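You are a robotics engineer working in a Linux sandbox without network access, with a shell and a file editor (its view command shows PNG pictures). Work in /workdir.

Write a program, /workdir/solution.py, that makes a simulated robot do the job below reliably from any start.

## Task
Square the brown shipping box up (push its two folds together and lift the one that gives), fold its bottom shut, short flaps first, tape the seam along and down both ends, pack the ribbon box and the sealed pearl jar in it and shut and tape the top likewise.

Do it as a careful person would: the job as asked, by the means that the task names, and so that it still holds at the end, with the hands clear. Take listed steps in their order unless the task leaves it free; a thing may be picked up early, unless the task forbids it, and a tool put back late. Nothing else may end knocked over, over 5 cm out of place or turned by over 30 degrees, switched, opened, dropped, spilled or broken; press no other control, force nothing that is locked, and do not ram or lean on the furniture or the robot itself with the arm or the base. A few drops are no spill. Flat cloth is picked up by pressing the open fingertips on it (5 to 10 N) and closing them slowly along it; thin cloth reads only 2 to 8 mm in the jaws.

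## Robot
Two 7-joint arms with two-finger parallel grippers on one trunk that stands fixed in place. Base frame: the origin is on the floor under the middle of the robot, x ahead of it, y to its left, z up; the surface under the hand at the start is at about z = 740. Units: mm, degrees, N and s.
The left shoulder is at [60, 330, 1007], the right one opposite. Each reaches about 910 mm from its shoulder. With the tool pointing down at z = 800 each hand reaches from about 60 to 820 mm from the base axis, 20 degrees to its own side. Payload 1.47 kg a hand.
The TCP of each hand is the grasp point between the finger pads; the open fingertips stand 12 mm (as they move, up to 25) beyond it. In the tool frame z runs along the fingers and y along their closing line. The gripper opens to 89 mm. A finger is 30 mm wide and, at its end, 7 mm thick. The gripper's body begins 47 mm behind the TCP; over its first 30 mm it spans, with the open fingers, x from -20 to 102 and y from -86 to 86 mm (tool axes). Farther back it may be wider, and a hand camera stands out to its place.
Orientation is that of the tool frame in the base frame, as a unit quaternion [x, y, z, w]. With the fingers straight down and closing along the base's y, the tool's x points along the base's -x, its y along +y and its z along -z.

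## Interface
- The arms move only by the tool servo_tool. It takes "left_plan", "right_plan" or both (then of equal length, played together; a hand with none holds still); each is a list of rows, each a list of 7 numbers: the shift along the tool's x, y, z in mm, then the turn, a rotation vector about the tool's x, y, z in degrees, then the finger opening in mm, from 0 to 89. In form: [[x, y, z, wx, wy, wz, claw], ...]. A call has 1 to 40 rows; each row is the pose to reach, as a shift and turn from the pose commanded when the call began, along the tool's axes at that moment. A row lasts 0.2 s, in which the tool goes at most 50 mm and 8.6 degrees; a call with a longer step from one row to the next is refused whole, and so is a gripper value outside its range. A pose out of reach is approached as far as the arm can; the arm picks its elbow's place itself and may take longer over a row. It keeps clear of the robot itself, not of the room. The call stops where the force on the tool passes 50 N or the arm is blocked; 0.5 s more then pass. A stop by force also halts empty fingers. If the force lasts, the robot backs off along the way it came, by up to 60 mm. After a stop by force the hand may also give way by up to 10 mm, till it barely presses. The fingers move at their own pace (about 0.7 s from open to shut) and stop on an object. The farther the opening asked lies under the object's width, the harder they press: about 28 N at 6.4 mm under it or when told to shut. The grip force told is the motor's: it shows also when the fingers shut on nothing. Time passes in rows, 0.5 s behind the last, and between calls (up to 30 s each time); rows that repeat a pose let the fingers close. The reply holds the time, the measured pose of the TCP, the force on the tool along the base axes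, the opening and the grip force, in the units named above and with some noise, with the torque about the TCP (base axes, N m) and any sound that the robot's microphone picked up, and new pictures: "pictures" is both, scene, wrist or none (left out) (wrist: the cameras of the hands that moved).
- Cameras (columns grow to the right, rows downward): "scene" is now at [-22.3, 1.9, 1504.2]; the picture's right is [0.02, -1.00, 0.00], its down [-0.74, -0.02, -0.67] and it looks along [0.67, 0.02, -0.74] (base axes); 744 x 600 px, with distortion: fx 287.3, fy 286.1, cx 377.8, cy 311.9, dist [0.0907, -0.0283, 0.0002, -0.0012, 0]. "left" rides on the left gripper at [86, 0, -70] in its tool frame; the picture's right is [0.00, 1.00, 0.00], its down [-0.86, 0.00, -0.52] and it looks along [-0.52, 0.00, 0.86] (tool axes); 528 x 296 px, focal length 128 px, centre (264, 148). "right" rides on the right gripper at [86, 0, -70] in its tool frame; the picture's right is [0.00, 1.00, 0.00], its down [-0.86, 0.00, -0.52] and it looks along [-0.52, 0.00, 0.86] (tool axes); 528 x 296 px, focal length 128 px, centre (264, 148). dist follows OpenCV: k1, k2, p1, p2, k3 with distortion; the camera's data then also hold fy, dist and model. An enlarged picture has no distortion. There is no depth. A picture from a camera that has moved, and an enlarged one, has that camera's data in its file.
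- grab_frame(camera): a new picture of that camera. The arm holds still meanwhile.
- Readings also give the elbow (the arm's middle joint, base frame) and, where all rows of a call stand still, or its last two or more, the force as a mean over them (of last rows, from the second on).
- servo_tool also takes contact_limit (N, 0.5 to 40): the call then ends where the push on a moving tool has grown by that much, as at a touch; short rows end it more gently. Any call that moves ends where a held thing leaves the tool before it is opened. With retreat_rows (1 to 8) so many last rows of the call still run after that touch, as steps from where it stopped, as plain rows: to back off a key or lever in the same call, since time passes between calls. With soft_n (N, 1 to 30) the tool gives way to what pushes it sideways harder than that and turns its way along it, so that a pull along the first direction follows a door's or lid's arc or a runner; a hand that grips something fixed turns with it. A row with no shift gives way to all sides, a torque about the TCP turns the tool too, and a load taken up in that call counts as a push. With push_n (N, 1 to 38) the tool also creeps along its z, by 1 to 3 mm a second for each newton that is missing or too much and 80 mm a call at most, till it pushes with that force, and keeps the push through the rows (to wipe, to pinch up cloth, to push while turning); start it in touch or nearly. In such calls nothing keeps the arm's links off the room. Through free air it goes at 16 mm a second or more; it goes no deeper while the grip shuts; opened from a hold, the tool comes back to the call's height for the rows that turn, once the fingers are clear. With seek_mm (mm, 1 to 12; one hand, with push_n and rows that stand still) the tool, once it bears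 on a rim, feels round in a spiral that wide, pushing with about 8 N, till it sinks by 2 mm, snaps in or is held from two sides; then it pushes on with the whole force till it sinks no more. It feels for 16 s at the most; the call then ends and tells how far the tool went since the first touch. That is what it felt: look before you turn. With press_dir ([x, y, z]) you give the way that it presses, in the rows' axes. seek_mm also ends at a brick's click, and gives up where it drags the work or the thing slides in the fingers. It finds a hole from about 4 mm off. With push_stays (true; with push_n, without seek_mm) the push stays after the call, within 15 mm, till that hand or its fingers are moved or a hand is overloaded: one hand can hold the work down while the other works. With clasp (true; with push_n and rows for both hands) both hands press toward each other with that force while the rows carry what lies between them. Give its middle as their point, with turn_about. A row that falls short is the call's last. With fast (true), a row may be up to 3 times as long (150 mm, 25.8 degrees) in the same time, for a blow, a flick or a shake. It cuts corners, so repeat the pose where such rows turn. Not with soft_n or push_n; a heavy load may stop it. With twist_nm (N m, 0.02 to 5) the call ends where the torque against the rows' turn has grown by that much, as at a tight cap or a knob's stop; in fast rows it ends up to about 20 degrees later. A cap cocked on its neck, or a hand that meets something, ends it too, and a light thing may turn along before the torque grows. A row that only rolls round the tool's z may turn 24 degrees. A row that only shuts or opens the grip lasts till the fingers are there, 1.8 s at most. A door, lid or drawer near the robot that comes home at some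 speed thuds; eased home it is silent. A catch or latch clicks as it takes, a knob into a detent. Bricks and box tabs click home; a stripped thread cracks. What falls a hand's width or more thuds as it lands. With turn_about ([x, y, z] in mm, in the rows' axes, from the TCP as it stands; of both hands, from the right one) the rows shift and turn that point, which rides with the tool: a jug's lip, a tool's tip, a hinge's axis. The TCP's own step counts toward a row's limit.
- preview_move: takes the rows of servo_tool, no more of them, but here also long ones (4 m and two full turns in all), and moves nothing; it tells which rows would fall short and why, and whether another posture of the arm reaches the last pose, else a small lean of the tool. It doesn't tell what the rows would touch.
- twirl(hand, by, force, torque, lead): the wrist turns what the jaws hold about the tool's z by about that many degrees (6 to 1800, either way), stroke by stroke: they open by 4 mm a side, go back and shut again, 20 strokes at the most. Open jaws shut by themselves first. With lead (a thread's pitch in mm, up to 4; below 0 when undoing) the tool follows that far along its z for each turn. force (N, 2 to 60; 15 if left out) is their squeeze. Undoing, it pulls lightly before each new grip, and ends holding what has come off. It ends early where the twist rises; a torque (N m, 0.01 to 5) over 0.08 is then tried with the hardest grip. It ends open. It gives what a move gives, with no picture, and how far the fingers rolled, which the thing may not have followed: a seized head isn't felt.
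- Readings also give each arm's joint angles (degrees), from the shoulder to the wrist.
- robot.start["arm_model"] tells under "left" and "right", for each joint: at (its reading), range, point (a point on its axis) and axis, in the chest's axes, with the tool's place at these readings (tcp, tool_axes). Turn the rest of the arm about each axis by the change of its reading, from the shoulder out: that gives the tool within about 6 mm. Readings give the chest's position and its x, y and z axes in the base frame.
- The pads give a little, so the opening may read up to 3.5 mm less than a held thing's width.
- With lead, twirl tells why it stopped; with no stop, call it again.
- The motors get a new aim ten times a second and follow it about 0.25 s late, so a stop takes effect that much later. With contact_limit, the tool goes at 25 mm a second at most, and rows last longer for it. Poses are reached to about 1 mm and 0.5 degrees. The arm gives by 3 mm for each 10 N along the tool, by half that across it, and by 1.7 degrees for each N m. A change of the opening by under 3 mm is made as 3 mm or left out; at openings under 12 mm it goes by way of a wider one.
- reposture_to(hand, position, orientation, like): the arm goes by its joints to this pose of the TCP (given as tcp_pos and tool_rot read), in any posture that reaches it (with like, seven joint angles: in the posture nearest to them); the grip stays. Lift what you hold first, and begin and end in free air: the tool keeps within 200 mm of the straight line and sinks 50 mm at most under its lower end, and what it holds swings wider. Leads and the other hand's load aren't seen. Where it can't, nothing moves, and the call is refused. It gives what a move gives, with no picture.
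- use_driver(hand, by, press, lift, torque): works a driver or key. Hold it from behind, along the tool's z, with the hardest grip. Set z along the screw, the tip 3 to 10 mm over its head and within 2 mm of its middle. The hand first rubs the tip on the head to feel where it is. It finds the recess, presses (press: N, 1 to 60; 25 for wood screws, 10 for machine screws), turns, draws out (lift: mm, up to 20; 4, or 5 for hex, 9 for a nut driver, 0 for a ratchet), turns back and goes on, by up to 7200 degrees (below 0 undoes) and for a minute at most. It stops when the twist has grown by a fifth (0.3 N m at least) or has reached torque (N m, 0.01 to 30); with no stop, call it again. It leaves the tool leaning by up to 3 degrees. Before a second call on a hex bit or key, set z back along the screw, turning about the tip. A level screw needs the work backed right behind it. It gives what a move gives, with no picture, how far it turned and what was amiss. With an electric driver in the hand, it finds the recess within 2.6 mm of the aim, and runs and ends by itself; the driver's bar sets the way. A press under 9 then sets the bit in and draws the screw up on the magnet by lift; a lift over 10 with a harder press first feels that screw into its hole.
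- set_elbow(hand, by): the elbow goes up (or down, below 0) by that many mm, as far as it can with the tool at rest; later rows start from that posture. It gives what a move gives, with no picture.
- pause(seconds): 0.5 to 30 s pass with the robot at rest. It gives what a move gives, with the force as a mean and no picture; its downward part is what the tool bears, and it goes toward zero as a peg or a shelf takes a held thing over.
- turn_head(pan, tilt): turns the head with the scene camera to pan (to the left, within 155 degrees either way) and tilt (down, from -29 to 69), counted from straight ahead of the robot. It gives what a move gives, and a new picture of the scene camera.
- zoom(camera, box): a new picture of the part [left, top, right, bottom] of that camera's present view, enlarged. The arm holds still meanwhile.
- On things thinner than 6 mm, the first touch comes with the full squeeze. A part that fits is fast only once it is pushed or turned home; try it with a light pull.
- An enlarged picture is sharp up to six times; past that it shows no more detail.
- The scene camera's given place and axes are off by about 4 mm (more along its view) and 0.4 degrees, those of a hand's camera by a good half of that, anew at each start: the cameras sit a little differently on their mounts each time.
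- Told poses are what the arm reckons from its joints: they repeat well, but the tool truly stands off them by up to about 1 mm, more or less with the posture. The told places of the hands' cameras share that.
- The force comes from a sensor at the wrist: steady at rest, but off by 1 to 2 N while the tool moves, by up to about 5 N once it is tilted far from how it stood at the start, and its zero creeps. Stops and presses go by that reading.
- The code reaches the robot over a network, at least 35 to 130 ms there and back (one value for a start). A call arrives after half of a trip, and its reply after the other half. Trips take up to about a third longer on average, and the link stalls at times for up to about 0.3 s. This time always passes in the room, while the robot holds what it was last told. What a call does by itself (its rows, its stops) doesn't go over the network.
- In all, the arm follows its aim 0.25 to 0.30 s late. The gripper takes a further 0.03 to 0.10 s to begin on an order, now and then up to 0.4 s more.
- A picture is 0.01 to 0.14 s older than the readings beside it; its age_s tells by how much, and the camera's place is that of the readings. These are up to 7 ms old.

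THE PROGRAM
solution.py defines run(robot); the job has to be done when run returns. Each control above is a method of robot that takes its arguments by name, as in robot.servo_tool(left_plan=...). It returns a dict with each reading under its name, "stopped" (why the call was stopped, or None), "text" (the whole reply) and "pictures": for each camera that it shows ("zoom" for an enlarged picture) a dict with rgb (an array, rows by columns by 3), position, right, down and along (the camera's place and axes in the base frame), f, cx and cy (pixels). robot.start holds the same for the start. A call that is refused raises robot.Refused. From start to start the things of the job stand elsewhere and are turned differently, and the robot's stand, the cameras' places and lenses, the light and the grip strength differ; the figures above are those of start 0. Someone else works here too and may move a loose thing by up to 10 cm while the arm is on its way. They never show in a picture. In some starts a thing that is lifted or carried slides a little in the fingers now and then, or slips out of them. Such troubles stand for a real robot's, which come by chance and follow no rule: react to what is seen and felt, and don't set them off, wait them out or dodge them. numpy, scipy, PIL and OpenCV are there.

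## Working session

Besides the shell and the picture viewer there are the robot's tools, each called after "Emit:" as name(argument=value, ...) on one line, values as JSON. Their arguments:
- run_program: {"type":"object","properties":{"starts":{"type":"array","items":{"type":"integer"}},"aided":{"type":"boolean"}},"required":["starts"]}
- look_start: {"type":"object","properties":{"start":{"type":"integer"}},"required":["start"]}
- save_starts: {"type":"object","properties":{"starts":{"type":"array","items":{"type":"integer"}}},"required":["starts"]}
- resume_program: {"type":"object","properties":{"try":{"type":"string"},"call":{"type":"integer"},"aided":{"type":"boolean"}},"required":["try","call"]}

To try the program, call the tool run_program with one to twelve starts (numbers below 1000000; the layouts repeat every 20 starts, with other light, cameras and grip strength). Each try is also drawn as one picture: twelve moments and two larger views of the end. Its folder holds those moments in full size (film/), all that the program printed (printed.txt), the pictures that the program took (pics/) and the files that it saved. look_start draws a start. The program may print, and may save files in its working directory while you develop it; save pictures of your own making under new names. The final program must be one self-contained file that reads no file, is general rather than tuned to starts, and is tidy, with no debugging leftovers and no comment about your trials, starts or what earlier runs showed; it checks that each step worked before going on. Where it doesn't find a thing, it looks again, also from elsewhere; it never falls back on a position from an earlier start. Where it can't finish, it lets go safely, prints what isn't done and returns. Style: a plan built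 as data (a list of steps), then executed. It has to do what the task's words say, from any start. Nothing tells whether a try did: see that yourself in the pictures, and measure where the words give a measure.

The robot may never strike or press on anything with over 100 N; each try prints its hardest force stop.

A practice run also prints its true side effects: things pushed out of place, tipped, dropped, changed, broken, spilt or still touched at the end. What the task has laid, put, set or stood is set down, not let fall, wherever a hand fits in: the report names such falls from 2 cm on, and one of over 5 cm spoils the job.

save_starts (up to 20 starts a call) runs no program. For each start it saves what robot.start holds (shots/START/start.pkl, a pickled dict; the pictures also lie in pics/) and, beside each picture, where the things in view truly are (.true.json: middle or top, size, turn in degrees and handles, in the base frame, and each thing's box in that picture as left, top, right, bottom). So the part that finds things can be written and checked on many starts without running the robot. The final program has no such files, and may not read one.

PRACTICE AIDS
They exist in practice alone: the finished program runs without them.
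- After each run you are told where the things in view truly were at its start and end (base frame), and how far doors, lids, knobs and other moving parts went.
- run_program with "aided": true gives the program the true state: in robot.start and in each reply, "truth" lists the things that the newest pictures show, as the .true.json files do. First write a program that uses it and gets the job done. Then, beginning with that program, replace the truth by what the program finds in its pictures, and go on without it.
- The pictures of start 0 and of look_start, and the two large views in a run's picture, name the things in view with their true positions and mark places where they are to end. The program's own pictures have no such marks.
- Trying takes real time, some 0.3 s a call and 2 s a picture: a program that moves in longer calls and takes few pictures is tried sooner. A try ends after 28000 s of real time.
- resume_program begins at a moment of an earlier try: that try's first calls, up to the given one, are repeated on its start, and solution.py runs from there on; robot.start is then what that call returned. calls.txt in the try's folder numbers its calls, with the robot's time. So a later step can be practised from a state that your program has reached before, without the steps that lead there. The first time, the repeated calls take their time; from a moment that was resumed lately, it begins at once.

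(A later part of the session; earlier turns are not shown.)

```bash
cd /workdir && cat src/eyes.py
```

```text
# ---------------------------------------------------------------- pictures

TABLE = 740.0


def block(x, y, z):
    return np.array([(i, j, k) for i in x for j in y for k in z], float)


def drum(x, y, radius, heights):
    return np.array([(x + radius * cs(a)[0], y + radius * cs(a)[1], z) for a in range(0, 360, 12) for z in heights])


def ramp(values, middle, width):
    return np.clip((values - middle) / width + 0.5, 0, 1)


class View:
    """A picture with its camera. For each colour it tells what speaks for it (1) and against it (-1) at each pixel."""

    def __init__(self, picture, mount=np.eye(4), table=None):
        self.camera = pose(picture["position"], np.column_stack([picture[axis] for axis in ("right", "down", "along")])) @ mount
        self.f, self.centre = picture["f"], vec(picture["cx"], picture["cy"])
        logs = np.log(cv2.GaussianBlur(picture["rgb"].astype(np.float32), (0, 0), 0.8) + 4)
        tint = np.dstack([logs[..., 0] - logs[..., 1], logs[..., 2] - logs[..., 1], logs.mean(2)])
        self.shape = tint.shape[:2]
        self.table = self.table_tint(tint) if table is None else table
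        red, blue, light = (tint - self.table).transpose(2, 0, 1)
        self.light, self.red, warm = light, red, red - blue
        brown, crimson, black = ramp(warm, 0.18, 0.12), ramp(red + np.minimum(blue, 0), 0.36, 0.16), ramp(-light, 0.75, 0.3)
        black = cv2.morphologyEx((black * (1 - brown)).astype(np.float32), cv2.MORPH_OPEN, cv2.getStructuringElement(cv2.MORPH_ELLIPSE, (13, 13)))
        orange = ramp(warm, 0.62, 0.15) * (1 - crimson)
        mint, navy = ramp(-red, 0.09, 0.05) * (blue < 0.25), ramp(blue, 0.26, 0.1) * (red < -0.04)
        bare = (1 - brown) * ramp(warm, -0.09, 0.03) * (red > -0.08) * (light > -1.1)
        self.colours = {"table": bare * ramp(warm, -0.04, 0.02), "card": brown * (1 - orange) * (1 - crimson) - bare, "brown": 2 * brown - 1,
                        "roll": orange + crimson - bare, "red": 2 * crimson - 1, "black": 2 * black - 1,
                        "mint": np.maximum(mint, navy) - bare, "navy": 2 * navy - 1, "green": mint}

    def table_tint(self, tint):
        patch = self.level(tint, block(np.arange(300, 580, 10), np.arange(-400, 520, 10), [TABLE])[None]).reshape(-1, 3)
        patch = patch[patch[:, 2] > 0]
        return np.median(patch[patch[:, 2] >= np.median(patch[:, 2])], axis=0)

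    def pixels(self, points):
        local = (points - self.camera[:3, 3]) @ self.camera[:3, :3]
        return self.centre + self.f * local[..., :2] / np.maximum(local[..., 2:], 5)

    def rays(self):
        """A far point on the line of sight of each pixel."""
        grid = np.dstack(np.indices(self.shape)[::-1])
        return carry(self.camera, 1000 * np.dstack([(grid - self.centre) / self.f, np.ones(self.shape)]))

    def level(self, image, points):
        """The image's values at a grid of points."""
        return cv2.remap(image.astype(np.float32), self.pixels(points).astype(np.float32), None, cv2.INTER_LINEAR)

    def outline(self, solids):
        mask = np.zeros(self.shape, np.uint8)
        for solid in solids:
            corners = np.round(16 * np.clip(self.pixels(solid), -4000, 4000)).astype(np.int32)
            cv2.fillConvexPoly(mask, cv2.convexHull(corners), 1, shift=4)
        return mask

    def match(self, parts):
        """How far the picture bears out parts, given as {colour: convex solids}: pixels for less those against, and all."""
        total = np.zeros(2)
        for colour, solids in parts.items():
            mask = self.outline(solids)
            total += vec(cv2.mean(self.colours[colour], mask)[0], 1) * cv2.countNonZero(mask)
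        return total

    def fit(self, model, start, steps):
        """The model's values that match best near `start`, and the share of its outline that agrees."""
        best = climb(lambda values: self.match(model(values))[0], start, steps)
        agreeing, area = self.match(model(best))
        return best, agreeing / max(area, 1)


def climb(score, start, steps):
    best = vec(*start)
    for size in (1, 0.3):
        simplex = np.vstack([best, best + size * np.diag(steps)])
        best = minimize(lambda values: -score(values), best, method="Nelder-Mead",
                        options=dict(initial_simplex=simplex, xatol=0.15, fatol=np.inf, maxfev=70 * len(best))).x
    return best


FINGERS = [block((-15, 15), (-6.5, 6.5), (-8, 23)), block((-9, 9), (-13, 13), (-8, 16))]
AROUND_FINGERS = [block((-21, 21), (-16, 16), (8, 33))]


def finger_offset(view, hand):
    """How far from their expected place the shut fingers show, across the line of sight (mm)."""
    def score(values):
        T = shifted(hand, view.camera[:3, :2] @ values)
        fingers = [carry(T, solid) for solid in FINGERS]
        return 2 * view.match({"black": fingers})[0] - view.match({"black": fingers + [carry(T, AROUND_FINGERS[0])]})[0]

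    grid = block(range(-30, 31, 5), range(-30, 31, 5), [0])[:, :2]
    return climb(score, max(grid, key=score), (3, 3))


def mount_error(sightings):
    """The camera's true pose in its told frame, from (point, offset at which it shows), both in that frame."""
    spread = vec(4, 4, 6, *np.radians([0.4] * 3))
    rows, offsets = [], []
    for point, offset in sightings:
        across = np.column_stack([np.eye(2), -point[:2] / point[2]])
        rows.append(across @ np.hstack([-np.eye(3), np.cross(np.eye(3), point)]) * spread)
        offsets.append(offset)
    A, b = np.vstack(rows), np.concatenate(offsets)
    error = np.linalg.solve(A.T @ A + 0.5 * np.eye(6), A.T @ b)
    return pose(error[:3] * spread[:3], Rot.from_rotvec(error[3:] * spread[3:]).as_matrix()), np.abs(A @ error - b).max()


# ---------------------------------------------------------------- finding things
# Each is first spotted by a patch of colour (`mark` in its frame, `size` wide), then its outline is fitted.

HUB = drum(-104, 60, 35.5, [25])
THINGS = {
    "flat box": dict(colour="card", mark=(0, 0, 5), size=220, rest=0, turns=range(-90, 90, 10), least=0.75,
                     parts={"card": [block((-131, 131), (-171, 171), (2, 7))]}),
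    "tape gun": dict(colour="red", mark=(-104, 60, 25), size=60, rest=29, turns=range(-180, 180, 6), least=0.6,
                     parts={"red": [HUB, block((-294, -166), (21, 41), (-14, 14))], "roll": [drum(-104, 60, 53, (-24, 24))]}),
    "ribbon box": dict(colour="green", mark=(0, 0, 48), size=50, rest=0, turns=range(-90, 90, 10), least=0.6,
                       parts={"mint": [block((-50, 50), (-24, 24), (0, 48))]}),
    "pearl jar": dict(colour="navy", mark=(0, 0, 62), size=40, rest=0, turns=[0], least=0.4,
                      parts={"navy": [drum(0, 0, 25, (56, 62))]}),
}
CELL = 5
AREA = block(range(100, 900, CELL), range(-600, 700, CELL), [TABLE]).reshape(800 // CELL, -1, 3)


def parts_at(parts, T):
    return {colour: [carry(T, solid) for solid in solids] for colour, solids in parts.items()}


def find(view, name, where):
    """The thing's frame if it shows in the part `where` of AREA, else None."""
    thing = THINGS[name]
    mark, cells = vec(*thing["mark"]), thing["size"] // CELL | 1
    patch = cv2.blur(view.level(view.colours[thing["colour"]], AREA + (thing["rest"] + mark[2]) * UP), (cells, cells))
    x, y, _ = AREA[np.unravel_index(np.argmax(np.where(where, patch, -2)), patch.shape)]

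    def frame(values):
        return spot(*values[:2], TABLE + thing["rest"], values[2]) @ pose((-mark[0], -mark[1], 0))

    def model(values):
        return parts_at(thing["parts"], frame(values))

    starts = sorted(((x, y, yaw) for yaw in thing["turns"]), key=lambda values: -view.match(model(values))[0])
    values, share = max((view.fit(model, start, (8, 8, 5)) for start in starts[:2]), key=lambda fit: fit[1])
    if share < thing["least"]:
        return None
    return short_panel_left(view, frame(values)) if name == "flat box" else frame(values)


def short_panel_left(view, F):
    """The flat box's frame, turned so that the slits between its upper flaps lie left of the middle."""
    def slit(y):
        strips = carry(F, block([*range(-120, -70, 4), *range(74, 124, 4)], np.arange(y - 9, y + 10), [8])).reshape(-1, 19, 3)
        return np.ptp(view.level(view.light, strips), axis=1).mean()

    return F if slit(30) > slit(-30) else F @ spot(0, 0, 0, 180)


# ---------------------------------------------------------------- the standing box

LONG, SHORT, FLAP, CARD = 204.0, 144.0, 70.0, 3.5
LYING, INVERTED, UPRIGHT = 104.0, 131.0, 64.0       # height of the walls' middle in each stance
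RIM = 64.0                                          # from the walls' middle to the shut flaps' face


def box_solids(stance, sealed, skew, flaps):
    """The box in its frame; flaps are the near, far, left and right upper ones' angles."""
    half, slant = vec(LONG + 1, SHORT + 1) / 2, np.tan(np.radians(skew))
    if stance == LYING:
        tube = block((-RIM if sealed else -INVERTED, INVERTED), (-half[1], half[1]), (0, LONG + CARD))
        return [tube + np.outer(tube[:, 2] - LYING, slant * Y)]
    top = stance + RIM
    rim = block((-1, 1), (-1, 1), [0])[[0, 1, 3, 2]] * vec(*half, 0)
    solids = [np.vstack([rim[[k - 1, k]] + z * UP for z in (3 * sealed, top - 7)]) for k in range(4)] + [rim + 3 * UP] * sealed
    for outward, angle in zip((-X, X, Y, -Y), flaps):
        hinge, width, drop = (LONG / 2, SHORT - 11, 6) if outward[0] else (SHORT / 2, LONG - 10, 2)
        axes = np.column_stack([outward, np.cross(UP, outward), UP]) @ turn(Y, -angle)
        solids.append(carry(pose(hinge * outward + (top - drop) * UP, axes),
                            block((-CARD / 2, CARD / 2), (-width / 2, width / 2), (0, FLAP - 1))))
    return [solid + np.outer(solid[:, 1], slant * X) for solid in solids]


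def find_box(view, guess, stance, sealed, flaps):
    """The box's frame and flap angles, with how well they match; or None."""
    def model(values):
        return parts_at({"card": box_solids(stance, sealed, values[3], values[4:])}, spot(*values[:2], TABLE, values[2]))

    def rough(values):
        return model([*values, 0, *flaps])

    def score(values):
        return view.match(model(values))[0] - np.abs(values[3:] - usual) @ vec(5, 3, 3, 3, 3)

    starts = [(*(guess[:2, 3] + shift[:2]), yaw_of(guess)) for shift in block(*[range(-120, 121, 30)] * 2, [0])]
    values, _ = view.fit(rough, max(starts, key=lambda values: view.match(rough(values))[0]), (15, 15, 8))
    usual = vec(0, *flaps)
    values = vec(*values, *usual)
    for _ in range(2):
        values = climb(score, values, (5, 5, 3, 4, 15, 15, 15, 15))
    outline = view.outline(model(values)["card"])
    rim = cv2.dilate(outline, np.ones((15, 15), np.uint8)) - outline
    inside, outside = view.colours["card"][outline > 0], view.colours["card"][rim > 0]
    if (inside > 0.5).mean() < 0.3 or (inside < -0.5).mean() > 0.06 or (outside > 0.5).mean() > 0.25:
        return None
    return score(values) - 15 * np.linalg.norm(values[:2] - guess[:2, 3]), spot(*values[:2], TABLE, values[2]), values[3], values[4:]


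def tape_contrast(view, B, top):
    """How much redder or glossier than the card beside it the seam shows, at its palest place from the near wall to the far end."""
    path = np.vstack([block([-LONG / 2 - 2], [0], top - np.arange(16, 41, 6)), block(range(-90, 91, 10), [0], [top])])

    def across(ys):
        return view.level(view.red + 0.25 * view.light, carry(B, path[:, None] + np.outer(ys, Y))).mean(1)

    return (np.minimum(across((-12, -9, -6)), across((6, 9, 12))) - across((-44, -40, -36, 36, 40, 44))).min()


def chart(view):
    """The x of the table's near edge, and the cells of AREA in which the bare table shows."""
    light = view.level(view.light, AREA)
    profile = np.median(light[:, np.abs(AREA[0, :, 1] - 50) < 350], axis=1)
    edge = AREA[np.argmax((profile[4:] - profile[:-4])[:50]) + 3, 0, 0]
    lines = cv2.morphologyEx(view.light.astype(np.float32), cv2.MORPH_BLACKHAT, np.ones((7, 7), np.uint8))
    return edge, view.level(view.colours["table"] * (lines < 0.1), AREA) > 0.6


class Eyes:
    """Takes the pictures."""

    def __init__(self, rig):
        self.rig, self.mount, self.tables, self.head = rig, np.eye(4), {}, None

    def view(self, camera, picture, mount):
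        view = View(picture, mount, self.tables.get(camera))
        self.tables.setdefault(camera, view.table)
        return view

    def turn(self, pan=3):
        self.head = self.rig.call("turn_head", pan=pan, tilt=52)["pictures"]["scene"]

    def zoom(self, points):
        """The head camera's view, enlarged round these points."""
        head, size = self.head, vec(*self.head["rgb"].shape[1::-1])
        local = (points - head["position"]) @ np.column_stack([head[axis] for axis in ("right", "down", "along")])
        slopes = local[:, :2] / local[:, 2:]
        pixels = vec(head["cx"], head["cy"]) + head["f"] * slopes * (1 + head["dist"][0] * (slopes ** 2).sum(1, keepdims=True))
        half = size * min(0.5, (np.ptp(pixels, axis=0) / size).max() / 2)
        middle = np.clip((pixels.min(0) + pixels.max(0)) / 2, half, size - half)
        reply = self.rig.call("zoom", camera="scene", box=[int(edge) for edge in (*(middle - half), *(middle + half))])
        return self.view("scene", reply["pictures"]["zoom"], self.mount)

    def wide(self):
        return self.zoom(np.vstack([block((190,), (-420, 500), [TABLE]), block((820,), (-520, 620), [TABLE])]))

    def wrist(self, side):
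        return self.view(side, self.rig.call("grab_frame", camera=side)["pictures"][side], np.eye(4))

    def calibrate(self):
        """Find how the head camera truly sits, from where it sees the fingertips."""
        self.mount, sightings = np.eye(4), []
        for x, y, z in ((430, 120, 850), (310, 75, 1000)):
            self.rig.go({side: placed(leaning(-sign * Y, 35, X), (0, 0, TIP[2]), vec(x, 50 + sign * y, z)) for side, sign in SIDES.items()},
                        hold=3, claw=dict.fromkeys(SIDES, 0))
            view = self.zoom(block((x - 60, x + 60), (-20 - y, 120 + y), [z]))
            for side in SIDES:
                hand = self.rig.at(side)
                sightings.append((carry(np.linalg.inv(view.camera) @ hand, (0, 0, 15)), finger_offset(view, hand)))
        self.rig.park()
        self.mount, misfit = mount_error(sightings)
        if misfit > 2:
            raise Failed("the fingertips were not seen clearly")
```

```bash
cd /workdir && cat src/acts.py
```

```text
# ---------------------------------------------------------------- handling the box
# A box frame lies on the table under the box's middle, x ahead and y to the left. Standing, x runs along the seam.

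def drag(rig, way):
    """Press the flat box with both hands and slide it along its way."""
    bias = spot(0, 0, 0, -yaw_of(blend(way[0], way[-1], 0.5)))

    def hands(F, heights):
        return {side: F @ bias @ placed(leaning(-sign * Y, 10, X), (0, 0, TIP[2]), vec(0, sign * 90, heights[side])) for side, sign in SIDES.items()}

    rig.approach(hands(way[0], dict.fromkeys(SIDES, 130)))
    rig.go(hands(way[0], dict.fromkeys(SIDES, 25)))
    heights = {}
    for side in SIDES:
        if not rig.feel({side: hands(way[0], {"left": -3, "right": -3})[side]}, 3.0):
            raise Failed("the flat box was not felt")
        heights[side] = carry(rig.at(side), (0, 0, TIP[2]))[2] - TABLE - 1.0
    rig.work([hands(F, heights) for F in way], 8, 3)
    rig.go(hands(way[-1], dict.fromkeys(SIDES, 120)))


def square(rig, F, line):
    """Push the flat box's folds together, lift the right one, bend the tube past square and lay it on a short wall."""
    def finger(side, tilt, y, z):
        sign = SIDES[side]
        return F @ placed(leaning(-sign * Y, tilt, X), (0, sign * TIP[1], TIP[2]), vec(line, y, z))

    def folds(left, right, low, lift):
        return {"left": finger("left", 15, 170 - left, low["left"]), "right": finger("right", 30, right - 170, low["right"] + lift)}

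    def corners(angle, rise, tilts):
        (c, s), (c2, s2) = cs(rise), cs(angle - rise)
        return {"left": finger("left", tilts[0], 200 * c - 30, 200 * s + 3.5),
                "right": finger("right", tilts[1], -140 * c2 - 30, 140 * s2 + 4)}

    def level(angle):
        c, s = cs(angle)
        return np.degrees(np.arctan2(140 * s, 200 + 140 * c))

    def pinched(angle):
        return corners(angle, level(angle) * min(1, (angle - 30) / 40), vec(15, 30) + vec(40, 25) * np.clip((angle - 40) / 60, 0, 1))

    rig.approach(folds(-12, -12, dict.fromkeys(SIDES, 130), 0))
    rig.go(folds(-12, -12, dict.fromkeys(SIDES, 15), 0))
    low = {}
    for side in SIDES:
        if not rig.feel({side: folds(-12, -12, dict.fromkeys(SIDES, -8), 0)[side]}, 2.5, 1.0):
            raise Failed("the table was not felt beside the fold")
        low[side] = carry(rig.at(side), (0, SIDES[side] * TIP[1], TIP[2]))[2] - TABLE + {"left": 0.3, "right": 3.0}[side]
    rig.work([folds(-12, -12, low, 0), folds(3, 3, low, 1)], 2)
    rig.work([folds(4, 7, low, 20), folds(10, 19, low, 28)], 2)
    rig.work([corners(35, 2, (15, 30))] + [pinched(angle) for angle in range(40, 139, 7)], 10, 7)
    rig.work([pinched(angle) for angle in (128, 120, 112)]
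             + [corners(112 - 12 * k, level(112) + (92 - level(112)) * k, (55 - 10 * k, 55 - 8 * k)) for k in np.linspace(0, 1, 8)], 10, 7)
    across = F[:3, 1]
    rig.work(rig.offset(left=45 * across + 10 * UP, right=-25 * across + 12 * UP), 5)
    rig.go(rig.offset(left=40 * UP, right=-20 * across + 130 * UP))


def cramped(B):
    """Whether an arm would have to fold too far to clasp the box with its wrist toward the robot."""
    return carry(B, block([-107], (-320, 320), [0]))[:, 0].min() < 265


def roll(rig, start, height, goal, new_height, way, hold_at):
    """Clasp the long walls and take the box to the goal, close over the table, turning it a quarter ahead (way = 1), back (-1) or not (0)."""
    wrists = unit(UP - way * X)

    def clasp(half):
        axes = {side: aim(-sign * Y * cs(30)[0] - wrists * cs(30)[1], X + way * UP) for side, sign in SIDES.items()}
        return {side: placed(R, (0, np.sign(R[:, 1] @ wrists) * TIP[1], TIP[2]), hold_at + SIDES[side] * half * Y) for side, R in axes.items()}

    def body(k, clear):
        c, s = cs(90 * abs(way) * k)
        return blend(start, goal, k) @ pose((0, 0, height * c + new_height * s + clear), turn(Y, 90 * way * k))

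    rig.approach(within(body(0, 140), clasp(135)))
    rig.go(within(body(0, 0), clasp(115)))
    free = rig.force("left") - rig.force("right")
    rig.work(within(body(0, 0), clasp(80)), 6)
    for half in range(74, 59, -2):
        rig.work(within(body(0, 0), clasp(half)), 2)
        if (rig.force("left") - rig.force("right") - free) @ start[:3, 1] > 13:
            break
    else:
        raise Failed("the box was not felt between the hands")
    rig.work([within(body(k, 14), clasp(half)) for k in np.linspace(0, 1, 13)] + [within(body(1, 9), clasp(half))], 14, 5)
    rig.feel(within(body(1, -12), clasp(half)), 2.5, 1.5)
    across = goal[:3, 1]
    rig.work(rig.offset(left=30 * across, right=-30 * across), 5)
    rig.go([rig.offset(left=50 * across + 70 * UP, right=-50 * across + 70 * UP), PARK])


def on_flap(R, hinge, inward, angle, radius, face):
    """Shut fingers with axes R against a flap's outer (face = 1) or inner (-1) face; at 90 degrees the flap is shut."""
    c, s = cs(angle)
    along, normal = inward * s + UP * c, face * (UP * s - inward * c)
    corners = np.array([TIP * (i, j, 1) for i in (-1, 1) for j in (-1, 1)]) @ R.T
    leading = corners[np.argsort(-face * corners @ inward)[:2]].mean(0)
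    return pose(hinge + radius * along + normal * (CARD / 2 + leading @ normal - (corners @ normal).min()) - leading, R)


def crease(rig, hands, first, bend, last):
    """Bend two flaps with a hand each, from the angle `first` to `bend`, and let them spring back."""
    rig.go(hands(first), 15)
    free = {side: rig.force(side) for side in SIDES}
    rig.work([hands(angle) for angle in np.linspace(first, bend, int(abs(bend - first) / 10) + 2)], hold=4)
    felt = min(np.linalg.norm(rig.force(side) - free[side]) for side in SIDES)
    rig.work([hands(angle) for angle in np.linspace(bend, last, 9)], 9)
    rig.go(rig.offset(left=90 * UP, right=90 * UP))
    if felt < 1.5:
        raise Failed("a flap was not felt")


def fold_short(rig, B, top):
    """Fold both short flaps far in, so that they spring back to about level. The wrists lean apart, each to its own side."""
    def hands(angle):
        tilt, radius = np.interp(angle, (100, 160), (16, 3)), np.interp(angle, (0, 75, 165), (48, 38, 44))
        return {side: B @ on_flap(turn(X, -7 * sign) @ leaning(-sign * X, tilt, sign * X), vec(sign * LONG / 2, 0, top - 6), -sign * X, angle, radius, 1)
                for side, sign in SIDES.items()}

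    between = {"right": pose((400, B[1, 3] - 220, 1110), aim(-UP, Y))}
    rig.approach([between, {side: shifted(T, 70 * UP) for side, T in hands(-20).items()}])
    try:
        crease(rig, hands, -20, 171, 55)
    finally:
        rig.go([rig.offset(left=20 * UP, right=20 * UP), between])


def fold_long(rig, B, top, first):
    """Crease both long flaps shut, taking them from `first` degrees; they spring half open again."""
    def hands(angle):
        return {side: B @ on_flap(leaning(-sign * Y, max(40, 5 - angle), X), vec(0, sign * SHORT / 2, top - 2), -sign * Y, angle, 50, 1)
                for side, sign in SIDES.items()}

    wide = {side: shifted(T, SIDES[side] * 30 * B[:3, 1]) for side, T in hands(first).items()}
    rig.approach({side: shifted(T, 90 * UP) for side, T in wide.items()})
    rig.go(wide)
    crease(rig, hands, first, 96, 25)


def flare_long(rig, B, top):
    """Bend both long flaps outward, so that a hand fits into the box."""
    def hands(angle):
        return {side: B @ on_flap(leaning(-sign * Y, 12, X), vec(0, sign * SHORT / 2, top - 2), -sign * Y, angle, 52, -1)
                for side, sign in SIDES.items()}

    rig.approach({side: shifted(T, 80 * UP) for side, T in hands(14).items()})
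    crease(rig, hands, 14, -118, -40)


def raise_long(rig, B, top, first):
    """Squeeze the flared long flaps upright by their edges; pushing under them would lift the box."""
    def hands(angle, wide=0, high=0):
        c, s = cs(angle)
        return {side: B @ placed(leaning(-sign * Y, 25, X), (0, sign * 12, 2), vec(0, sign * (SHORT / 2 - FLAP * s + wide), top - 2 + FLAP * c + high))
                for side, sign in SIDES.items()}

    rig.approach(hands(first, 25, 110))
    rig.go(hands(first, 25))
    rig.work([hands(angle) for angle in np.linspace(first, 35, 7)], 5)
    rig.work(hands(-30, 10, 15), 8)
    rig.go(rig.offset(left=60 * UP, right=60 * UP))


# ---------------------------------------------------------------- handling the wares
# A ware's frame lies on the table under its middle, x along its length; `place` is that frame in the box's.

WARES = {
    "ribbon box": dict(width=48, grip=pose((-13, 0, 54), leaning(X, 5, X)), place=pose((18, -5, 4), turn(UP, 90) @ turn(X, -15)) @ pose((0, -24, 0))),
    "pearl jar": dict(width=53, grip=pose((0, 0, 72), aim(-UP, X)), place=spot(-18, -6, 5, 52)),
}


def set_down(rig, name, hand):
    """Lower the held ware until it stands, with the hand at about this pose, and let go."""
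    rig.go({"right": shifted(hand, 60 * UP)}, 15)
    if not (rig.feel({"right": shifted(hand, 25 * UP)}, 4.0, 4.0) or rig.feel({"right": shifted(hand, -10 * UP)}, 2.0, 1.5)):
        raise Failed(f"the {name} was not felt to stand")
    if not rig.holds("right", WARES[name]["width"]):
        raise Failed(f"the {name} has slipped out")
    rig.grip("right", WARES[name]["width"] + 7)
    rig.go(rig.offset(right=200 * UP), 12)


# ---------------------------------------------------------------- handling the tape gun
# The gun's frame: on the roller's axis, x from the handle to the roller, z up as it lies. It tapes toward its -y.

GUN_AXIS, HANDLE, ROLLER = 29.0, 22.0, 12.0
GUN_GRIP = pose((-184, 30.5, 2), leaning(X, 9, X))
TAIL, START_LEAN, END_LEAN = 55.0, 3.0, 52.0


class Gun:
    """The tape gun in the left hand; `grip` is the hand's pose in the gun's frame."""

    def __init__(self, rig, eyes):
        self.rig, self.eyes, self.grip, self.slip, self.weights = rig, eyes, GUN_GRIP, np.zeros(4), {}
        rig.grip("left", 0)
        if not self.held():
            raise Failed("the gun's handle is not between the fingers")
        self.width = rig.width("left")
        self.seen, share = eyes.wrist("left").fit(lambda offset: self.hub(offset, GUN_GRIP), (0, 0, 0), (3, 3, 3))
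        if share < 0.7 or np.abs(self.seen).max() > 12:
            raise Failed("the gun does not lie right in the hand")

    def held(self):
        return self.rig.holds("left", HANDLE)

    def pried(self):
        return self.rig.width("left") > self.width + 1.2

    def hub(self, offset, grip):
        return {"red": [carry(self.rig.at("left") @ pose(offset) @ np.linalg.inv(grip), HUB)]}

    def check_grip(self):
        """See from the hub of its roll how the gun has slid and turned between the fingers."""
        def grip(slip):
            return pose(GUN_GRIP[:3, 3] - vec(slip[0], 0, slip[1]), turn(Y, -slip[2]) @ GUN_GRIP[:3, :3])

        def model(slip):
            return self.hub(self.seen + slip[3] * Y, grip(slip))

        view = self.eyes.wrist("left")
        self.slip = climb(lambda slip: view.match(model(slip))[0] - 30 * slip[1] ** 2, self.slip, (3, 2, 3, 3))
        agreeing, area = view.match(model(self.slip))
        if not self.held() or agreeing < 0.6 * area:
            raise Failed("the gun has slipped")
        self.grip = grip(self.slip)

    def on_nose(self, G, angle):
        """The hand's pose with the gun raised from its place G on its nose, which slides on the table."""
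        c, s = cs(angle)
        hand = pose((0, 0, G[2, 3] + GUN_AXIS * (c - 1) + 14 * s), G[:3, :3] @ turn(Y, angle)) @ self.grip
        hand[:2, 3] = (G @ self.grip)[:2, 3] - G[:2, 0] * angle / 60 * np.clip(G[0, 3] - 600, 0, 100)
        return hand

    def taping(self, B, s, z, lean):
        """The hand's pose with the roller over the seam at s, at height z, and the handle leaning ahead."""
        return B @ pose((s, 0, z), turn(Y, lean) @ np.column_stack([-UP, -X, Y])) @ self.grip

    def push(self, B, lean):
        """The force with which the box pushes the roller, along the seam and up."""
        k = (lean - START_LEAN) / (END_LEAN - START_LEAN)
        return (self.rig.force("left") - (1 - k) * self.weights[START_LEAN] - k * self.weights[END_LEAN]) @ B[:3, [0, 2]]

    def bring(self, G, B, top):
        """Raise the gun on its nose, as it would turn in the fingers if lifted level, and take it to the box's near end."""
        def ready(aside, lean=START_LEAN):
            return shifted(self.taping(B, -LONG / 2 - 30, top - TAIL, lean), aside * (B[:3, 1] + 0.07 * UP))

        self.rig.work([{"left": self.on_nose(G, angle)} for angle in range(6, 61, 6)], 12)
        self.check_grip()
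        self.rig.go([{"left": shifted(self.on_nose(G, 60), 30 * UP)}, {"left": ready(150)}], 20, 6)
        for lean in (END_LEAN, START_LEAN):
            self.rig.go({"left": ready(150, lean)}, 20, 6, 4)
            self.weights[lean] = self.rig.force("left")
        self.check_grip()
        if np.any(np.abs(self.slip[[0, 2]]) > (14, 14)):
            raise Failed("the gun has slid in the fingers")
        self.rig.confirm()
        self.rig.go({"left": ready(0)}, 20, 6)
        self.check_grip()
        self.rig.go({"left": ready(0)})

    def put_back(self, G, top):
        """Set the gun on its nose and lay it down at G."""
        rig = self.rig
        self.check_grip()
        lift = max(0, TABLE + top + 40 - (rig.at("left") @ np.linalg.inv(self.grip))[2, 3])
        way = [shifted(rig.aimed["left"], lift * UP), shifted(rig.aimed["left"], lift * UP + Y * np.clip(210 - rig.aimed["left"][1, 3], 0, 150))]
        rig.go([{"left": T} for T in (*way, shifted(self.on_nose(G, 60), 90 * UP))], 20, 6)
        self.check_grip()
        rig.go({"left": shifted(self.on_nose(G, 60), 14 * UP)}, 15)
        rig.feel({"left": shifted(self.on_nose(G, 60), -10 * UP)}, 1.5)
        rig.work([{"left": self.on_nose(G, angle)} for angle in range(60, -1, -6)], 10)
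        rig.grip("left", 54)
        rig.go(rig.offset(left=100 * UP))


def press_seam(rig, B, top, s):
    """Hold both long flaps down with the right hand, a finger on either side of the seam."""
    def hand(height):
        return {"right": B @ pose((s, 0, top + 19 + height), aim(-UP, X))}

    rig.go([hand(100), hand(65)], claw={"right": 86})
    free = rig.force("right")[2]
    rig.work(hand(22), 5, hold=0)
    rig.work(hand(0), 4, claw={"right": 66})
    depth = 0
    while (push := rig.force("right")[2] - free) < 18:
        depth += np.clip((20 - push) / 3, 1, 4)
        if depth > 26:
            raise Failed("the flaps were not felt under the hand")
        rig.work(hand(-depth), 2)


def release_seam(rig, B):
    rig.work(rig.offset(right=50 * UP), 10, claw={"right": 80})
    rig.go(rig.offset(right=20 * UP - 170 * B[:3, 1]))


def tape_seam(rig, gun, B, top):
    """Roll tape up the near wall, along the seam and down the far wall, and cut it there."""
    end, shift = LONG / 2 + CARD / 2, vec(-18, 0)

    def hand(s, z, lean):
        return {"left": gun.taping(B, s + shift[0], top + z + shift[1], lean)}

    def settle(s, z, lean, normal, force):
        """Press the roller on the card with about that force, or with as much as the grip bears."""
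        for _ in range(14):
            push = gun.push(B, lean)
            excess = push @ normal - force
            if push[0] < -5 and normal[1]:
                raise Failed("the roller is caught")
            if abs(excess) < 0.15 * force or (-0.4 * force < excess < 0 and gun.pried()):
                return
            shift[:] += np.multiply(normal, np.clip(excess * (1.0 if normal[0] else 0.3), -3, 3))
            rig.work(hand(s, z, lean), 2)
        raise Failed("the roller does not bear on the box")

    def round_edge(s, z, lean, force):
        """Follow the far edge by feel, until the roller is on the wall under it. Gives how far it has sunk."""
        level, slope = rig.at("left")[2, 3], 0
        for _ in range(24):
            push = gun.push(B, lean)
            size = np.linalg.norm(push)
            slope = np.clip(np.degrees(np.arctan2(*push)) + 10 if size > 2.5 else slope + 20, 0, 100)
            along, down = cs(slope)
            shift[:] += 3 * vec(along, -down) + vec(2 * down, along) * np.clip(0.3 * (size - force), -1.5, 1.5)
            rig.work(hand(s, z, lean), 4)
            if (sunk := level - rig.at("left")[2, 3]) > ROLLER + 2:
                return sunk
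        raise Failed("the box's far edge was not felt")

    def follow_slip(s, z, lean):
        height = hand(s, z, lean)["left"][2, 3]
        gun.check_grip()
        shift[1] += height - hand(s, z, lean)["left"][2, 3]

    press_seam(rig, B, top, 25)
    rig.work(hand(-end, -TAIL, START_LEAN))
    settle(-end, -TAIL, START_LEAN, (-1, 0), 6)
    rig.work(hand(-end, ROLLER + 7, START_LEAN), 4)
    shift[:] = 0, 3
    for s in (-end + 7, -75, -55):
        rig.work(hand(s, ROLLER, 0), 5)
        settle(s, ROLLER, 0, (0, 1), 11.5)
    release_seam(rig, B)
    for s, lean, force in ((-10, 5, 11), (35, 15, 10), (70, 32, 8.5), (end - 9, END_LEAN, 7)):
        rig.work(hand(s, ROLLER, lean), 5, 3)
        settle(s, ROLLER, lean, (0, 1), force)
        if s == 35:
            follow_slip(s, ROLLER, lean)
    rig.go(rig.offset(right=-80 * B[:3, 0]))
    press_seam(rig, B, top, -55)
    low = round_edge(s, ROLLER, END_LEAN, 7) - TAIL - 2
    rig.heard = ""
    for z, lower in ((ROLLER, low / 2), (low / 2, low)):
        settle(s, z, END_LEAN, (1, 0), 6.3)
        rig.work(hand(s, lower, END_LEAN), 4)
    unrolled = "rip" in rig.heard
    for lean in (47, 43, 39):
        rig.work(hand(s + 2, low, lean), 3, 2)
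        if "snap" in rig.heard or gun.push(B, lean)[0] > 8 or gun.pried():
            break
    rig.work(hand(s + 28, low, 40), 4, 3)
    shift[1] = 0
    rig.go(hand(s + 28, 50, 25))
    release_seam(rig, B)
    rig.go(hand(40, 60, 5))
    if not unrolled:
        raise Failed("no tape was heard to unroll on the far wall")
```

```bash
cd /workdir && cat src/bench.py src/job.py
```

```text
# ---------------------------------------------------------------- making room
# A footprint is a set of points on the table; its clearance is their least distance from anything in the way.

def patch(x, y):
    return block(*(np.linspace(a, b, int((b - a) / 12) + 2) for a, b in (x, y)), [0])


FLAT = patch((-131, 131), (-171, 171))
PUSH_LANE = patch((-33, 33), (-330, 262))
ROLL_LANE = patch((-168, 168), (-78, 78))
OPEN_BOX = patch((-108, 108), (-136, 136))
FINGER_ROOM = np.vstack([patch((-15, 15), (-50, -35)), patch((-15, 15), (35, 50))])
HAND_ROOM = np.vstack([patch((-30, 30), (-82, 82)), patch((-60, 105), (-25, 25))])
FOOTPRINTS = {"tape gun": np.vstack([drum(-104, 60, 54, [0]), block((12,), (-13, 50), [0]), block((-296,), (20, 42), [0]), block((-170,), (-3,), [0])]),
              "ribbon box": block((-50, 50), (-24, 24), [0]), "pearl jar": drum(0, 0, 27, [0])}


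def cells(points):
    index = np.rint((points[..., :2] - AREA[0, 0, :2]) / CELL).astype(int)
    return np.clip(index, 0, np.array(AREA.shape[:2]) - 1)


def covered(*solids):
    mask = np.zeros(AREA.shape[:2], np.uint8)
    for solid in solids:
        cv2.fillConvexPoly(mask, cv2.convexHull(cells(solid)[:, ::-1].astype(np.int32)), 1)
    return mask > 0


def distances(taken):
    return cv2.distanceTransform((~taken).astype(np.uint8), cv2.DIST_L2, 5) * CELL


def clearance(room, footprint, T):
    return room[tuple(cells(carry(T, footprint)).T)].min()


class Bench:
    """The table: its near edge, what is fixed on it, and where the loose things lie."""

    def __init__(self, view, things):
        self.things = things
        self.edge, bare = chart(view)
        solids = [carry(T, solid) for name, T in things.items() for solids in THINGS[name]["parts"].values() for solid in solids]
        solids += [carry(T, FOOTPRINTS[name] + (z - THINGS[name]["rest"]) * UP) for name, T in things.items() if name in FOOTPRINTS for z in (0, 30, 60)]
        known = cv2.dilate((view.level(view.outline(solids), AREA) > 0).astype(np.uint8), np.ones((5, 5), np.uint8)) > 0
        other = (~bare & ~known & (AREA[..., 0] > self.edge + 15)).astype(np.uint8)
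        other = cv2.morphologyEx(other, cv2.MORPH_CLOSE, np.ones((3, 3), np.uint8))
        self.fixed = cv2.morphologyEx(other, cv2.MORPH_OPEN, np.ones((3, 3), np.uint8)) > 0
        ahead = self.fixed & (np.abs(AREA[..., 1] - 100) < 200) & (AREA[..., 0] > self.edge + 200)
        self.foot = AREA[ahead][:, 0].min(initial=AREA[-1, 0, 0])
        self.view, self.printed = view, cv2.dilate((view.colours["brown"] > -0.5).astype(np.uint8), np.ones((5, 5), np.uint8))

    def unprinted(self, view):
        """A later view of the head camera, in which the boxes printed on the leaflet do not count as card."""
        behind = view.outline([block((self.foot - 5, 3000), (-1500, 1500), [TABLE])]) > 0
        view.colours["card"][behind] = (view.colours["brown"] * self.view.level(1 - self.printed, view.rays()))[behind]
        return view

    def taken(self, without=()):
        return self.fixed | covered(*(carry(T, FOOTPRINTS[name]) for name, T in self.things.items() if name in FOOTPRINTS and name not in without))

    def site(self, stance, y):
        """Where the box stands to be taped: the gun has to pass between it and the leaflet, and the arm before it."""
        x = np.clip(self.foot - (185 if stance == INVERTED else 220), self.edge + 115, 445)
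        return spot(x, y, TABLE, -np.clip((405 - x) / 3.5, 0, 10))

    def grasp(self, name, W, box=None, without=()):
        """The ware's frame, turned for the roomiest grasp, and how much room the hand has."""
        low = distances(self.taken((name, *without)))
        tall = distances(self.fixed | covered(*([] if box is None else [carry(box, OPEN_BOX)])))
        outward = np.degrees(np.arctan2(W[1, 3] + 330, W[0, 3] - 60))
        twists = np.arange(-105, 106, 15) if name == "pearl jar" else (yaw_of(W) - outward) % 180 - vec(0, 180)
        options = []
        for twist in twists[np.abs(twists) < 125]:
            frame = spot(*W[:3, 3], outward + twist)
            hand = frame @ pose(WARES[name]["grip"][:3, 3])
            options.append((min(clearance(low, FINGER_ROOM, hand) + 5, clearance(tall, HAND_ROOM, hand), 25), -abs(twist), len(options), frame))
        room, _, _, frame = max(options)
        return frame, room

    def slide(self, room, goal):
        """A free way for the flat box to the goal, as a list of frames, or None."""
        start = self.things["flat box"]
        least = min(10, clearance(room, FLAT, start))
        for dx, dy in sorted(block(range(-100, 61, 20), range(-80, 81, 20), [0])[:, :2].tolist(), key=np.linalg.norm):
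            way = [shifted(blend(start, goal, k), vec(dx, dy, 0) * min(1, 3 * k, 3 - 3 * k)) for k in np.linspace(0, 1, 13)]
            if all(clearance(room, FLAT, F) >= least and F[0, 3] > min(start[0, 3], self.edge + 90) - 1 for F in way):
                return way
        return None

    def layout(self, without, inertia):
        """The flat box's way, the line of the push and the standing box's y, with those wares set aside; or None."""
        room, start = distances(self.taken(without)), self.things["flat box"]
        sites = {}
        for y in range(0, 141, 20):
            hands = [self.grasp(name, self.things[name], self.site(UPRIGHT, y), (*without, *list(WARES)[:k]))[1]
                     for k, name in enumerate(WARES) if name not in without]
            free = min(*(clearance(room, ROLL_LANE, self.site(stance, y)) for stance in (INVERTED, UPRIGHT)), *hands, 25)
            if free >= 10:
                sites[y] = 4 * free - abs(y - 60) / 4
        options = []
        frames = [spot(x, y, TABLE, yaw) for x in np.arange(max(340, self.edge + 100), 521, 15) for y in range(-30, 211, 15) for yaw in range(-15, 16, 5)]
        for F in frames + [start] * bool(abs(yaw_of(start)) < 18 and start[0, 3] > self.edge + 90):
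            flat = clearance(room, FLAT, F)
            for line in range(-40, 41, 20) if flat >= 10 else ():
                free = min(flat + 5, clearance(room, PUSH_LANE + line * X, F), 30)
                cost = gap(F, start)[0] / 10 + abs(yaw_of(F)) + abs(line) / 3 + abs(F[0, 3] - 430) / 10 + abs(F[1, 3] - 120) / 10 + inertia * (F is not start)
                if free >= 12 and carry(F, block([line], (-190, 190), [0]))[:, 0].min() > self.edge + 35:
                    options.append((cost - 4 * free, len(options), F, line))
        for _, _, F, line in sorted(options)[:60]:
            tube = F @ pose((0, -100, 0))
            ys = [y for y in sites if all(clearance(room, ROLL_LANE, blend(tube, self.site(INVERTED, y), k)) >= 10 for k in (0.3, 0.5, 0.7))]
            if ys and (way := [] if F is start else self.slide(room, F)) is not None:
                return way, line, max(ys, key=sites.get)
        return None

    def lay_by(self, name, way, line, y):
        """The nearest place for a ware that is out of the way of all the work."""
        F = way[-1] if way else self.things["flat box"]
        needed = [carry(T, FLAT) for T in (*way, F, self.things["flat box"])] + [carry(F, PUSH_LANE + line * X), carry(self.site(UPRIGHT, y), 1.7 * OPEN_BOX)]
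        room = distances(self.taken((name,)) | covered(*needed) | (AREA[..., 0] < self.edge))
        places = AREA[(AREA[..., 0] < 650) & (AREA[..., 1] < y - 100) & (AREA[..., 1] > -450)]
        worth = np.minimum(room[tuple(cells(places).T)], 85) - np.linalg.norm(places - self.things[name][:3, 3], axis=1) / 20
        return places[np.argmax(worth)]


# ---------------------------------------------------------------- the job

class Job:
    """What is known of the work, and its steps. A step that fails can be begun again."""

    def __init__(self, robot):
        self.rig = Rig(robot)
        self.eyes = Eyes(self.rig)
        self.bench = self.line = self.y = self.box = self.put_down = None
        self.lifted = set()
        self.stance, self.meant, self.sealed, self.flaps = LYING, LYING, False, np.zeros(4)

    @property
    def top(self):
        return self.stance + RIM

    # ---- looking

    def seek(self, name, view=None):
        """Find a loose thing: in the head camera, else in the hands' cameras, else with the head turned."""
        where = (AREA[..., 0] > self.bench.edge) & ~self.bench.fixed if self.bench else AREA[..., 0] > 200
        for side in (None, *SIDES):
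            if (T := find(self.eyes.wrist(side) if side else view or self.eyes.wide(), name, where)) is not None:
                return T
        for pan in (30, -30):
            self.eyes.turn(pan)
            T = find(self.eyes.zoom(AREA.reshape(-1, 3)), name, where)
            self.eyes.turn()
            if T is not None:
                return T
        raise Failed(f"the {name} is not to be seen")

    def close_look(self, side, name, T):
        """Find a thing again from the hand that hovers over it."""
        near = (np.linalg.norm(AREA - T[:3, 3], axis=2) < 260) & (AREA[..., 0] > self.bench.edge) & ~self.bench.fixed
        found = find(self.eyes.wrist(side), name, near)
        return self.seek(name) if found is None else found

    def reach(self, side, name, grip, opening):
        """Bring the open fingers round a loose thing, watching on the way down that it stays put. Gives its frame."""
        rig, T, mark = self.rig, self.seek(name), THINGS[name]["mark"]
        for _ in range(4):
            hand = grip(T)
            for height in (160, 65):
                rig.go({side: shifted(hand, height * UP)}, claw={side: opening})
                now = self.close_look(side, name, T)
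                if np.linalg.norm(carry(now, mark) - carry(T, mark)) > 14:
                    break
            else:
                if rig.feel({side: hand}, 4.0, 5.0):
                    raise Failed(f"the fingers met something at the {name}")
                return T
            rig.go({side: shifted(hand, 160 * UP)})
            T = now
        raise Failed(f"the {name} does not stay put")

    def box_view(self, B, half, height):
        return self.bench.unprinted(self.eyes.zoom(carry(B, block((-half, half), (-half, half), (0, height)))))

    def watch(self, solids, B):
        """Have the hands' next approach make sure that nobody has moved the box."""
        def model(shift):
            return parts_at({"card": solids}, B @ spot(*shift[:2], 0, shift[2]))

        def confirm():
            view = self.box_view(B, 220, 150)
            shift, _ = view.fit(model, (0, 0, 0), (30, 30, 8))
            (before, area), (after, _) = view.match(model((0, 0, 0))), view.match(model(shift))
            if after - before > 0.05 * area:
                raise Failed("the box has been moved")

        self.rig.confirm = confirm

    def look_at_box(self):
        """Find the standing box; after a roll it may be in either stance."""
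        self.rig.park()
        for half in (190, 330):
            view = self.box_view(self.box, half, 200)
            fits = [(fit, stance) for stance in {self.stance, self.meant} if (fit := find_box(view, self.box, stance, self.sealed, self.flaps))]
            if fits:
                (_, self.box, skew, flaps), self.stance = max(fits, key=lambda found: found[0][0])
                self.meant, self.flaps[2:] = self.stance, flaps[2:]
                if abs(skew) > 25:
                    raise Failed("the box is not square")
                return self.watch(box_solids(self.stance, self.sealed, skew, self.flaps), self.box)
        raise Failed("the box is not to be seen as it should stand")

    def lies_in_box(self, name):
        """Look into the open box with the right hand's camera."""
        self.rig.go({"right": self.box @ pose((-80, 0, 290), aim(-UP, X))})
        inside = covered(carry(self.box, block((-LONG / 2, LONG / 2), (-SHORT / 2, SHORT / 2), [0])))
        view = self.eyes.wrist("right")
        view.colours["navy"] = -np.maximum(view.colours["brown"], 2 * view.colours["green"] - 1)     # the lid glares from above
        W = find(view, name, inside)
        return W is not None and inside[tuple(cells(W[:3, 3]))]

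    # ---- steps

    def get_ready(self):
        rig = self.rig
        rig.go({side: shifted(rig.aimed[side], UP * max(0, 1090 - rig.aimed[side][2, 3])) for side in SIDES})
        for side in SIDES:
            rig.reposture(side)
        self.eyes.turn()
        self.eyes.wide()
        self.eyes.calibrate()

    def make_room(self):
        """Slide the flat box to where the hands have room at its folds; wares that leave none are set aside."""
        for attempt in range(7):
            self.rig.park()
            view = self.eyes.wide()
            self.bench = Bench(view, {name: self.seek(name, view) for name in THINGS})
            for aside in ((), *zip(WARES), tuple(WARES)):
                if layout := self.bench.layout(aside, 25 + 15 * attempt):
                    break
            else:
                raise Failed("there is no room for the box")
            way, self.line, self.y = layout
            if aside:
                self.set_aside(aside[0], self.bench.lay_by(aside[0], *layout))
            elif way:
                self.watch(THINGS["flat box"]["parts"]["card"], way[0])
                drag(self.rig, [F for F in way if gap(F, way[0])[1] < 62])
            else:
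                return
        raise Failed("the flat box does not come to its place")

    def square_up(self):
        if self.box is not None:
            with suppress(Failed):
                return self.look_at_box()
        self.make_room()
        F = self.bench.things["flat box"]
        if (F := find(self.box_view(F, 230, 0), "flat box", np.linalg.norm(AREA - F[:3, 3], axis=2) < 15)) is None:
            raise Failed("the flat box has been moved")
        self.watch(THINGS["flat box"]["parts"]["card"], F)
        self.box = F @ pose((0, -100, 0))
        square(self.rig, F, self.line)
        self.look_at_box()

    def move_box(self, goal, stance, way, hold_at):
        self.meant = stance
        roll(self.rig, self.box, self.stance, goal, stance, way, vec(*hold_at))
        self.box = goal
        self.look_at_box()
        if self.stance != stance:
            raise Failed("the box has not turned")

    def turn_box(self, stance, way, hold_at):
        """Roll the box a quarter turn into that stance."""
        self.look_at_box()
        if self.stance != stance:
            site, self.flaps = self.bench.site(INVERTED, self.y), np.zeros(4)
            if way > 0 and cramped(self.box):
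                self.move_box(site, self.stance, 0, (0, 0, 15))
            self.move_box(site, stance, way, hold_at)

    def bring_to_site(self):
        """Look at the box, and carry it to where it can be taped if it stands elsewhere."""
        self.look_at_box()
        site = self.bench.site(self.stance, self.y)
        x, y, _ = self.box[:3, 3] - site[:3, 3]
        if abs(x) > 14 or abs(y) > 30 or gap(self.box, site)[1] > 7:
            self.move_box(site, self.stance, 0, (0, 0, 25))

    def shut_short(self):
        self.look_at_box()
        fold_short(self.rig, self.box, self.top)
        self.flaps[:2] = 90

    def shut_long(self):
        self.look_at_box()
        if self.flaps[2:].min() < -22:
            raise_long(self.rig, self.box, self.top, self.flaps[2:].min() - 5)
            self.flaps[2:] = 5
            self.look_at_box()
        fold_long(self.rig, self.box, self.top, -25)
        self.flaps[2:] = 48

    def open_wide(self):
        if self.flaps[2:].min() > -22:
            self.bring_to_site()
        else:
            self.look_at_box()
        flare_long(self.rig, self.box, self.top)
        self.flaps[2:] = -57
        self.look_at_box()
        if self.flaps[2:].max() > -38:
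            raise Failed("the long flaps do not stay open")

    def pick_up(self, name, box=None):
        """Take hold of a ware with the right hand. Gives the hand's pose."""
        rig, ware = self.rig, WARES[name]
        self.bench.things[name] = self.reach("right", name, lambda W: self.bench.grasp(name, W, box)[0] @ ware["grip"], ware["width"] + 22)
        hand = rig.aimed["right"]
        rig.grip("right", ware["width"] - 4)
        if not rig.holds("right", ware["width"]):
            raise Failed(f"the {name} is not between the fingers")
        self.lifted.add(name)
        self.put_down = lambda: self.deliver(name, hand, 230) if rig.holds("right", ware["width"]) else None
        return hand

    def deliver(self, name, goal, height):
        """Take the held ware up, across at that height over the hand's goal, and set it down there."""
        rig = self.rig
        rig.go([rig.offset(right=UP * (goal[2, 3] + height - rig.aimed["right"][2, 3])), {"right": shifted(goal, height * UP)}], 25, 6)
        set_down(rig, name, goal)

    def set_aside(self, name, place):
        hand = self.pick_up(name)
        self.deliver(name, shifted(hand, place - self.bench.things[name][:3, 3]), 80)

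    def pack(self, name):
        self.look_at_box()
        if not (name in self.lifted and self.lies_in_box(name)):
            self.rig.park()
            hand, goal = self.pick_up(name, self.box), self.box @ WARES[name]["place"] @ WARES[name]["grip"]
            self.rig.go([{"right": shifted(T, 215 * UP)} for T in (hand, goal)], 25, 6)
            self.rig.confirm()
            set_down(self.rig, name, goal)
            if not self.lies_in_box(name):
                raise Failed(f"the {name} is not in the box")
        del self.bench.things[name]

    def tape(self):
        self.bring_to_site()
        rig, G = self.rig, self.reach("left", "tape gun", lambda G: G @ GUN_GRIP, 54)
        gun = Gun(rig, self.eyes)

        def put_down():
            if rig.aimed["right"][2, 3] < TABLE + self.top + 40:
                release_seam(rig, self.box)
            if gun.held():
                gun.put_back(G, self.top)

        self.put_down = put_down
        gun.bring(G, self.box, self.top)
        tape_seam(rig, gun, self.box, self.top)
        self.flaps[2:] = 90
        put_down()
        self.look_at_box()
        if tape_contrast(self.box_view(self.box, 150, self.top), self.box, self.top) < 0.035:
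            raise Failed("the tape does not cover the seam")
        self.sealed = True

    def let_go(self):
        """Get the hands free and clear, whatever they were doing."""
        for release in (self.put_down, self.rig.park):
            self.rig.aimed = {side: self.rig.at(side) for side in SIDES}
            with suppress(Failed):
                release and release()
        self.put_down = None


PLAN = [
    ("get ready", Job.get_ready),
    ("square the box up", Job.square_up),
    ("stand it bottom up", Job.turn_box, INVERTED, 1, (-15, 0, 15)),
    ("fold the bottom's short flaps", Job.shut_short),
    ("fold the bottom's long flaps", Job.shut_long),
    ("tape the bottom", Job.tape),
    ("lay the box on its end", Job.turn_box, LYING, -1, (12, 0, 25)),
    ("stand it upright", Job.turn_box, UPRIGHT, -1, (42, 0, 35)),
    ("open its top wide", Job.open_wide),
    ("pack the ribbon box", Job.pack, "ribbon box"),
    ("pack the pearl jar", Job.pack, "pearl jar"),
    ("fold the top's short flaps", Job.shut_short),
    ("fold the top's long flaps", Job.shut_long),
    ("tape the top", Job.tape),
]
ATTEMPTS = 4


def run(robot):
    job = Job(robot)
    for number, (title, step, *arguments) in enumerate(PLAN):
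        for _ in range(ATTEMPTS):
            try:
                step(job, *arguments)
                job.put_down = None
                break
            except Failed as trouble:
                print(f"{title}: {trouble}")
                job.let_go()
        else:
            print("Not done:", "; ".join(title for title, *_ in PLAN[number:]))
            return
    print("The box is packed and taped.")
```

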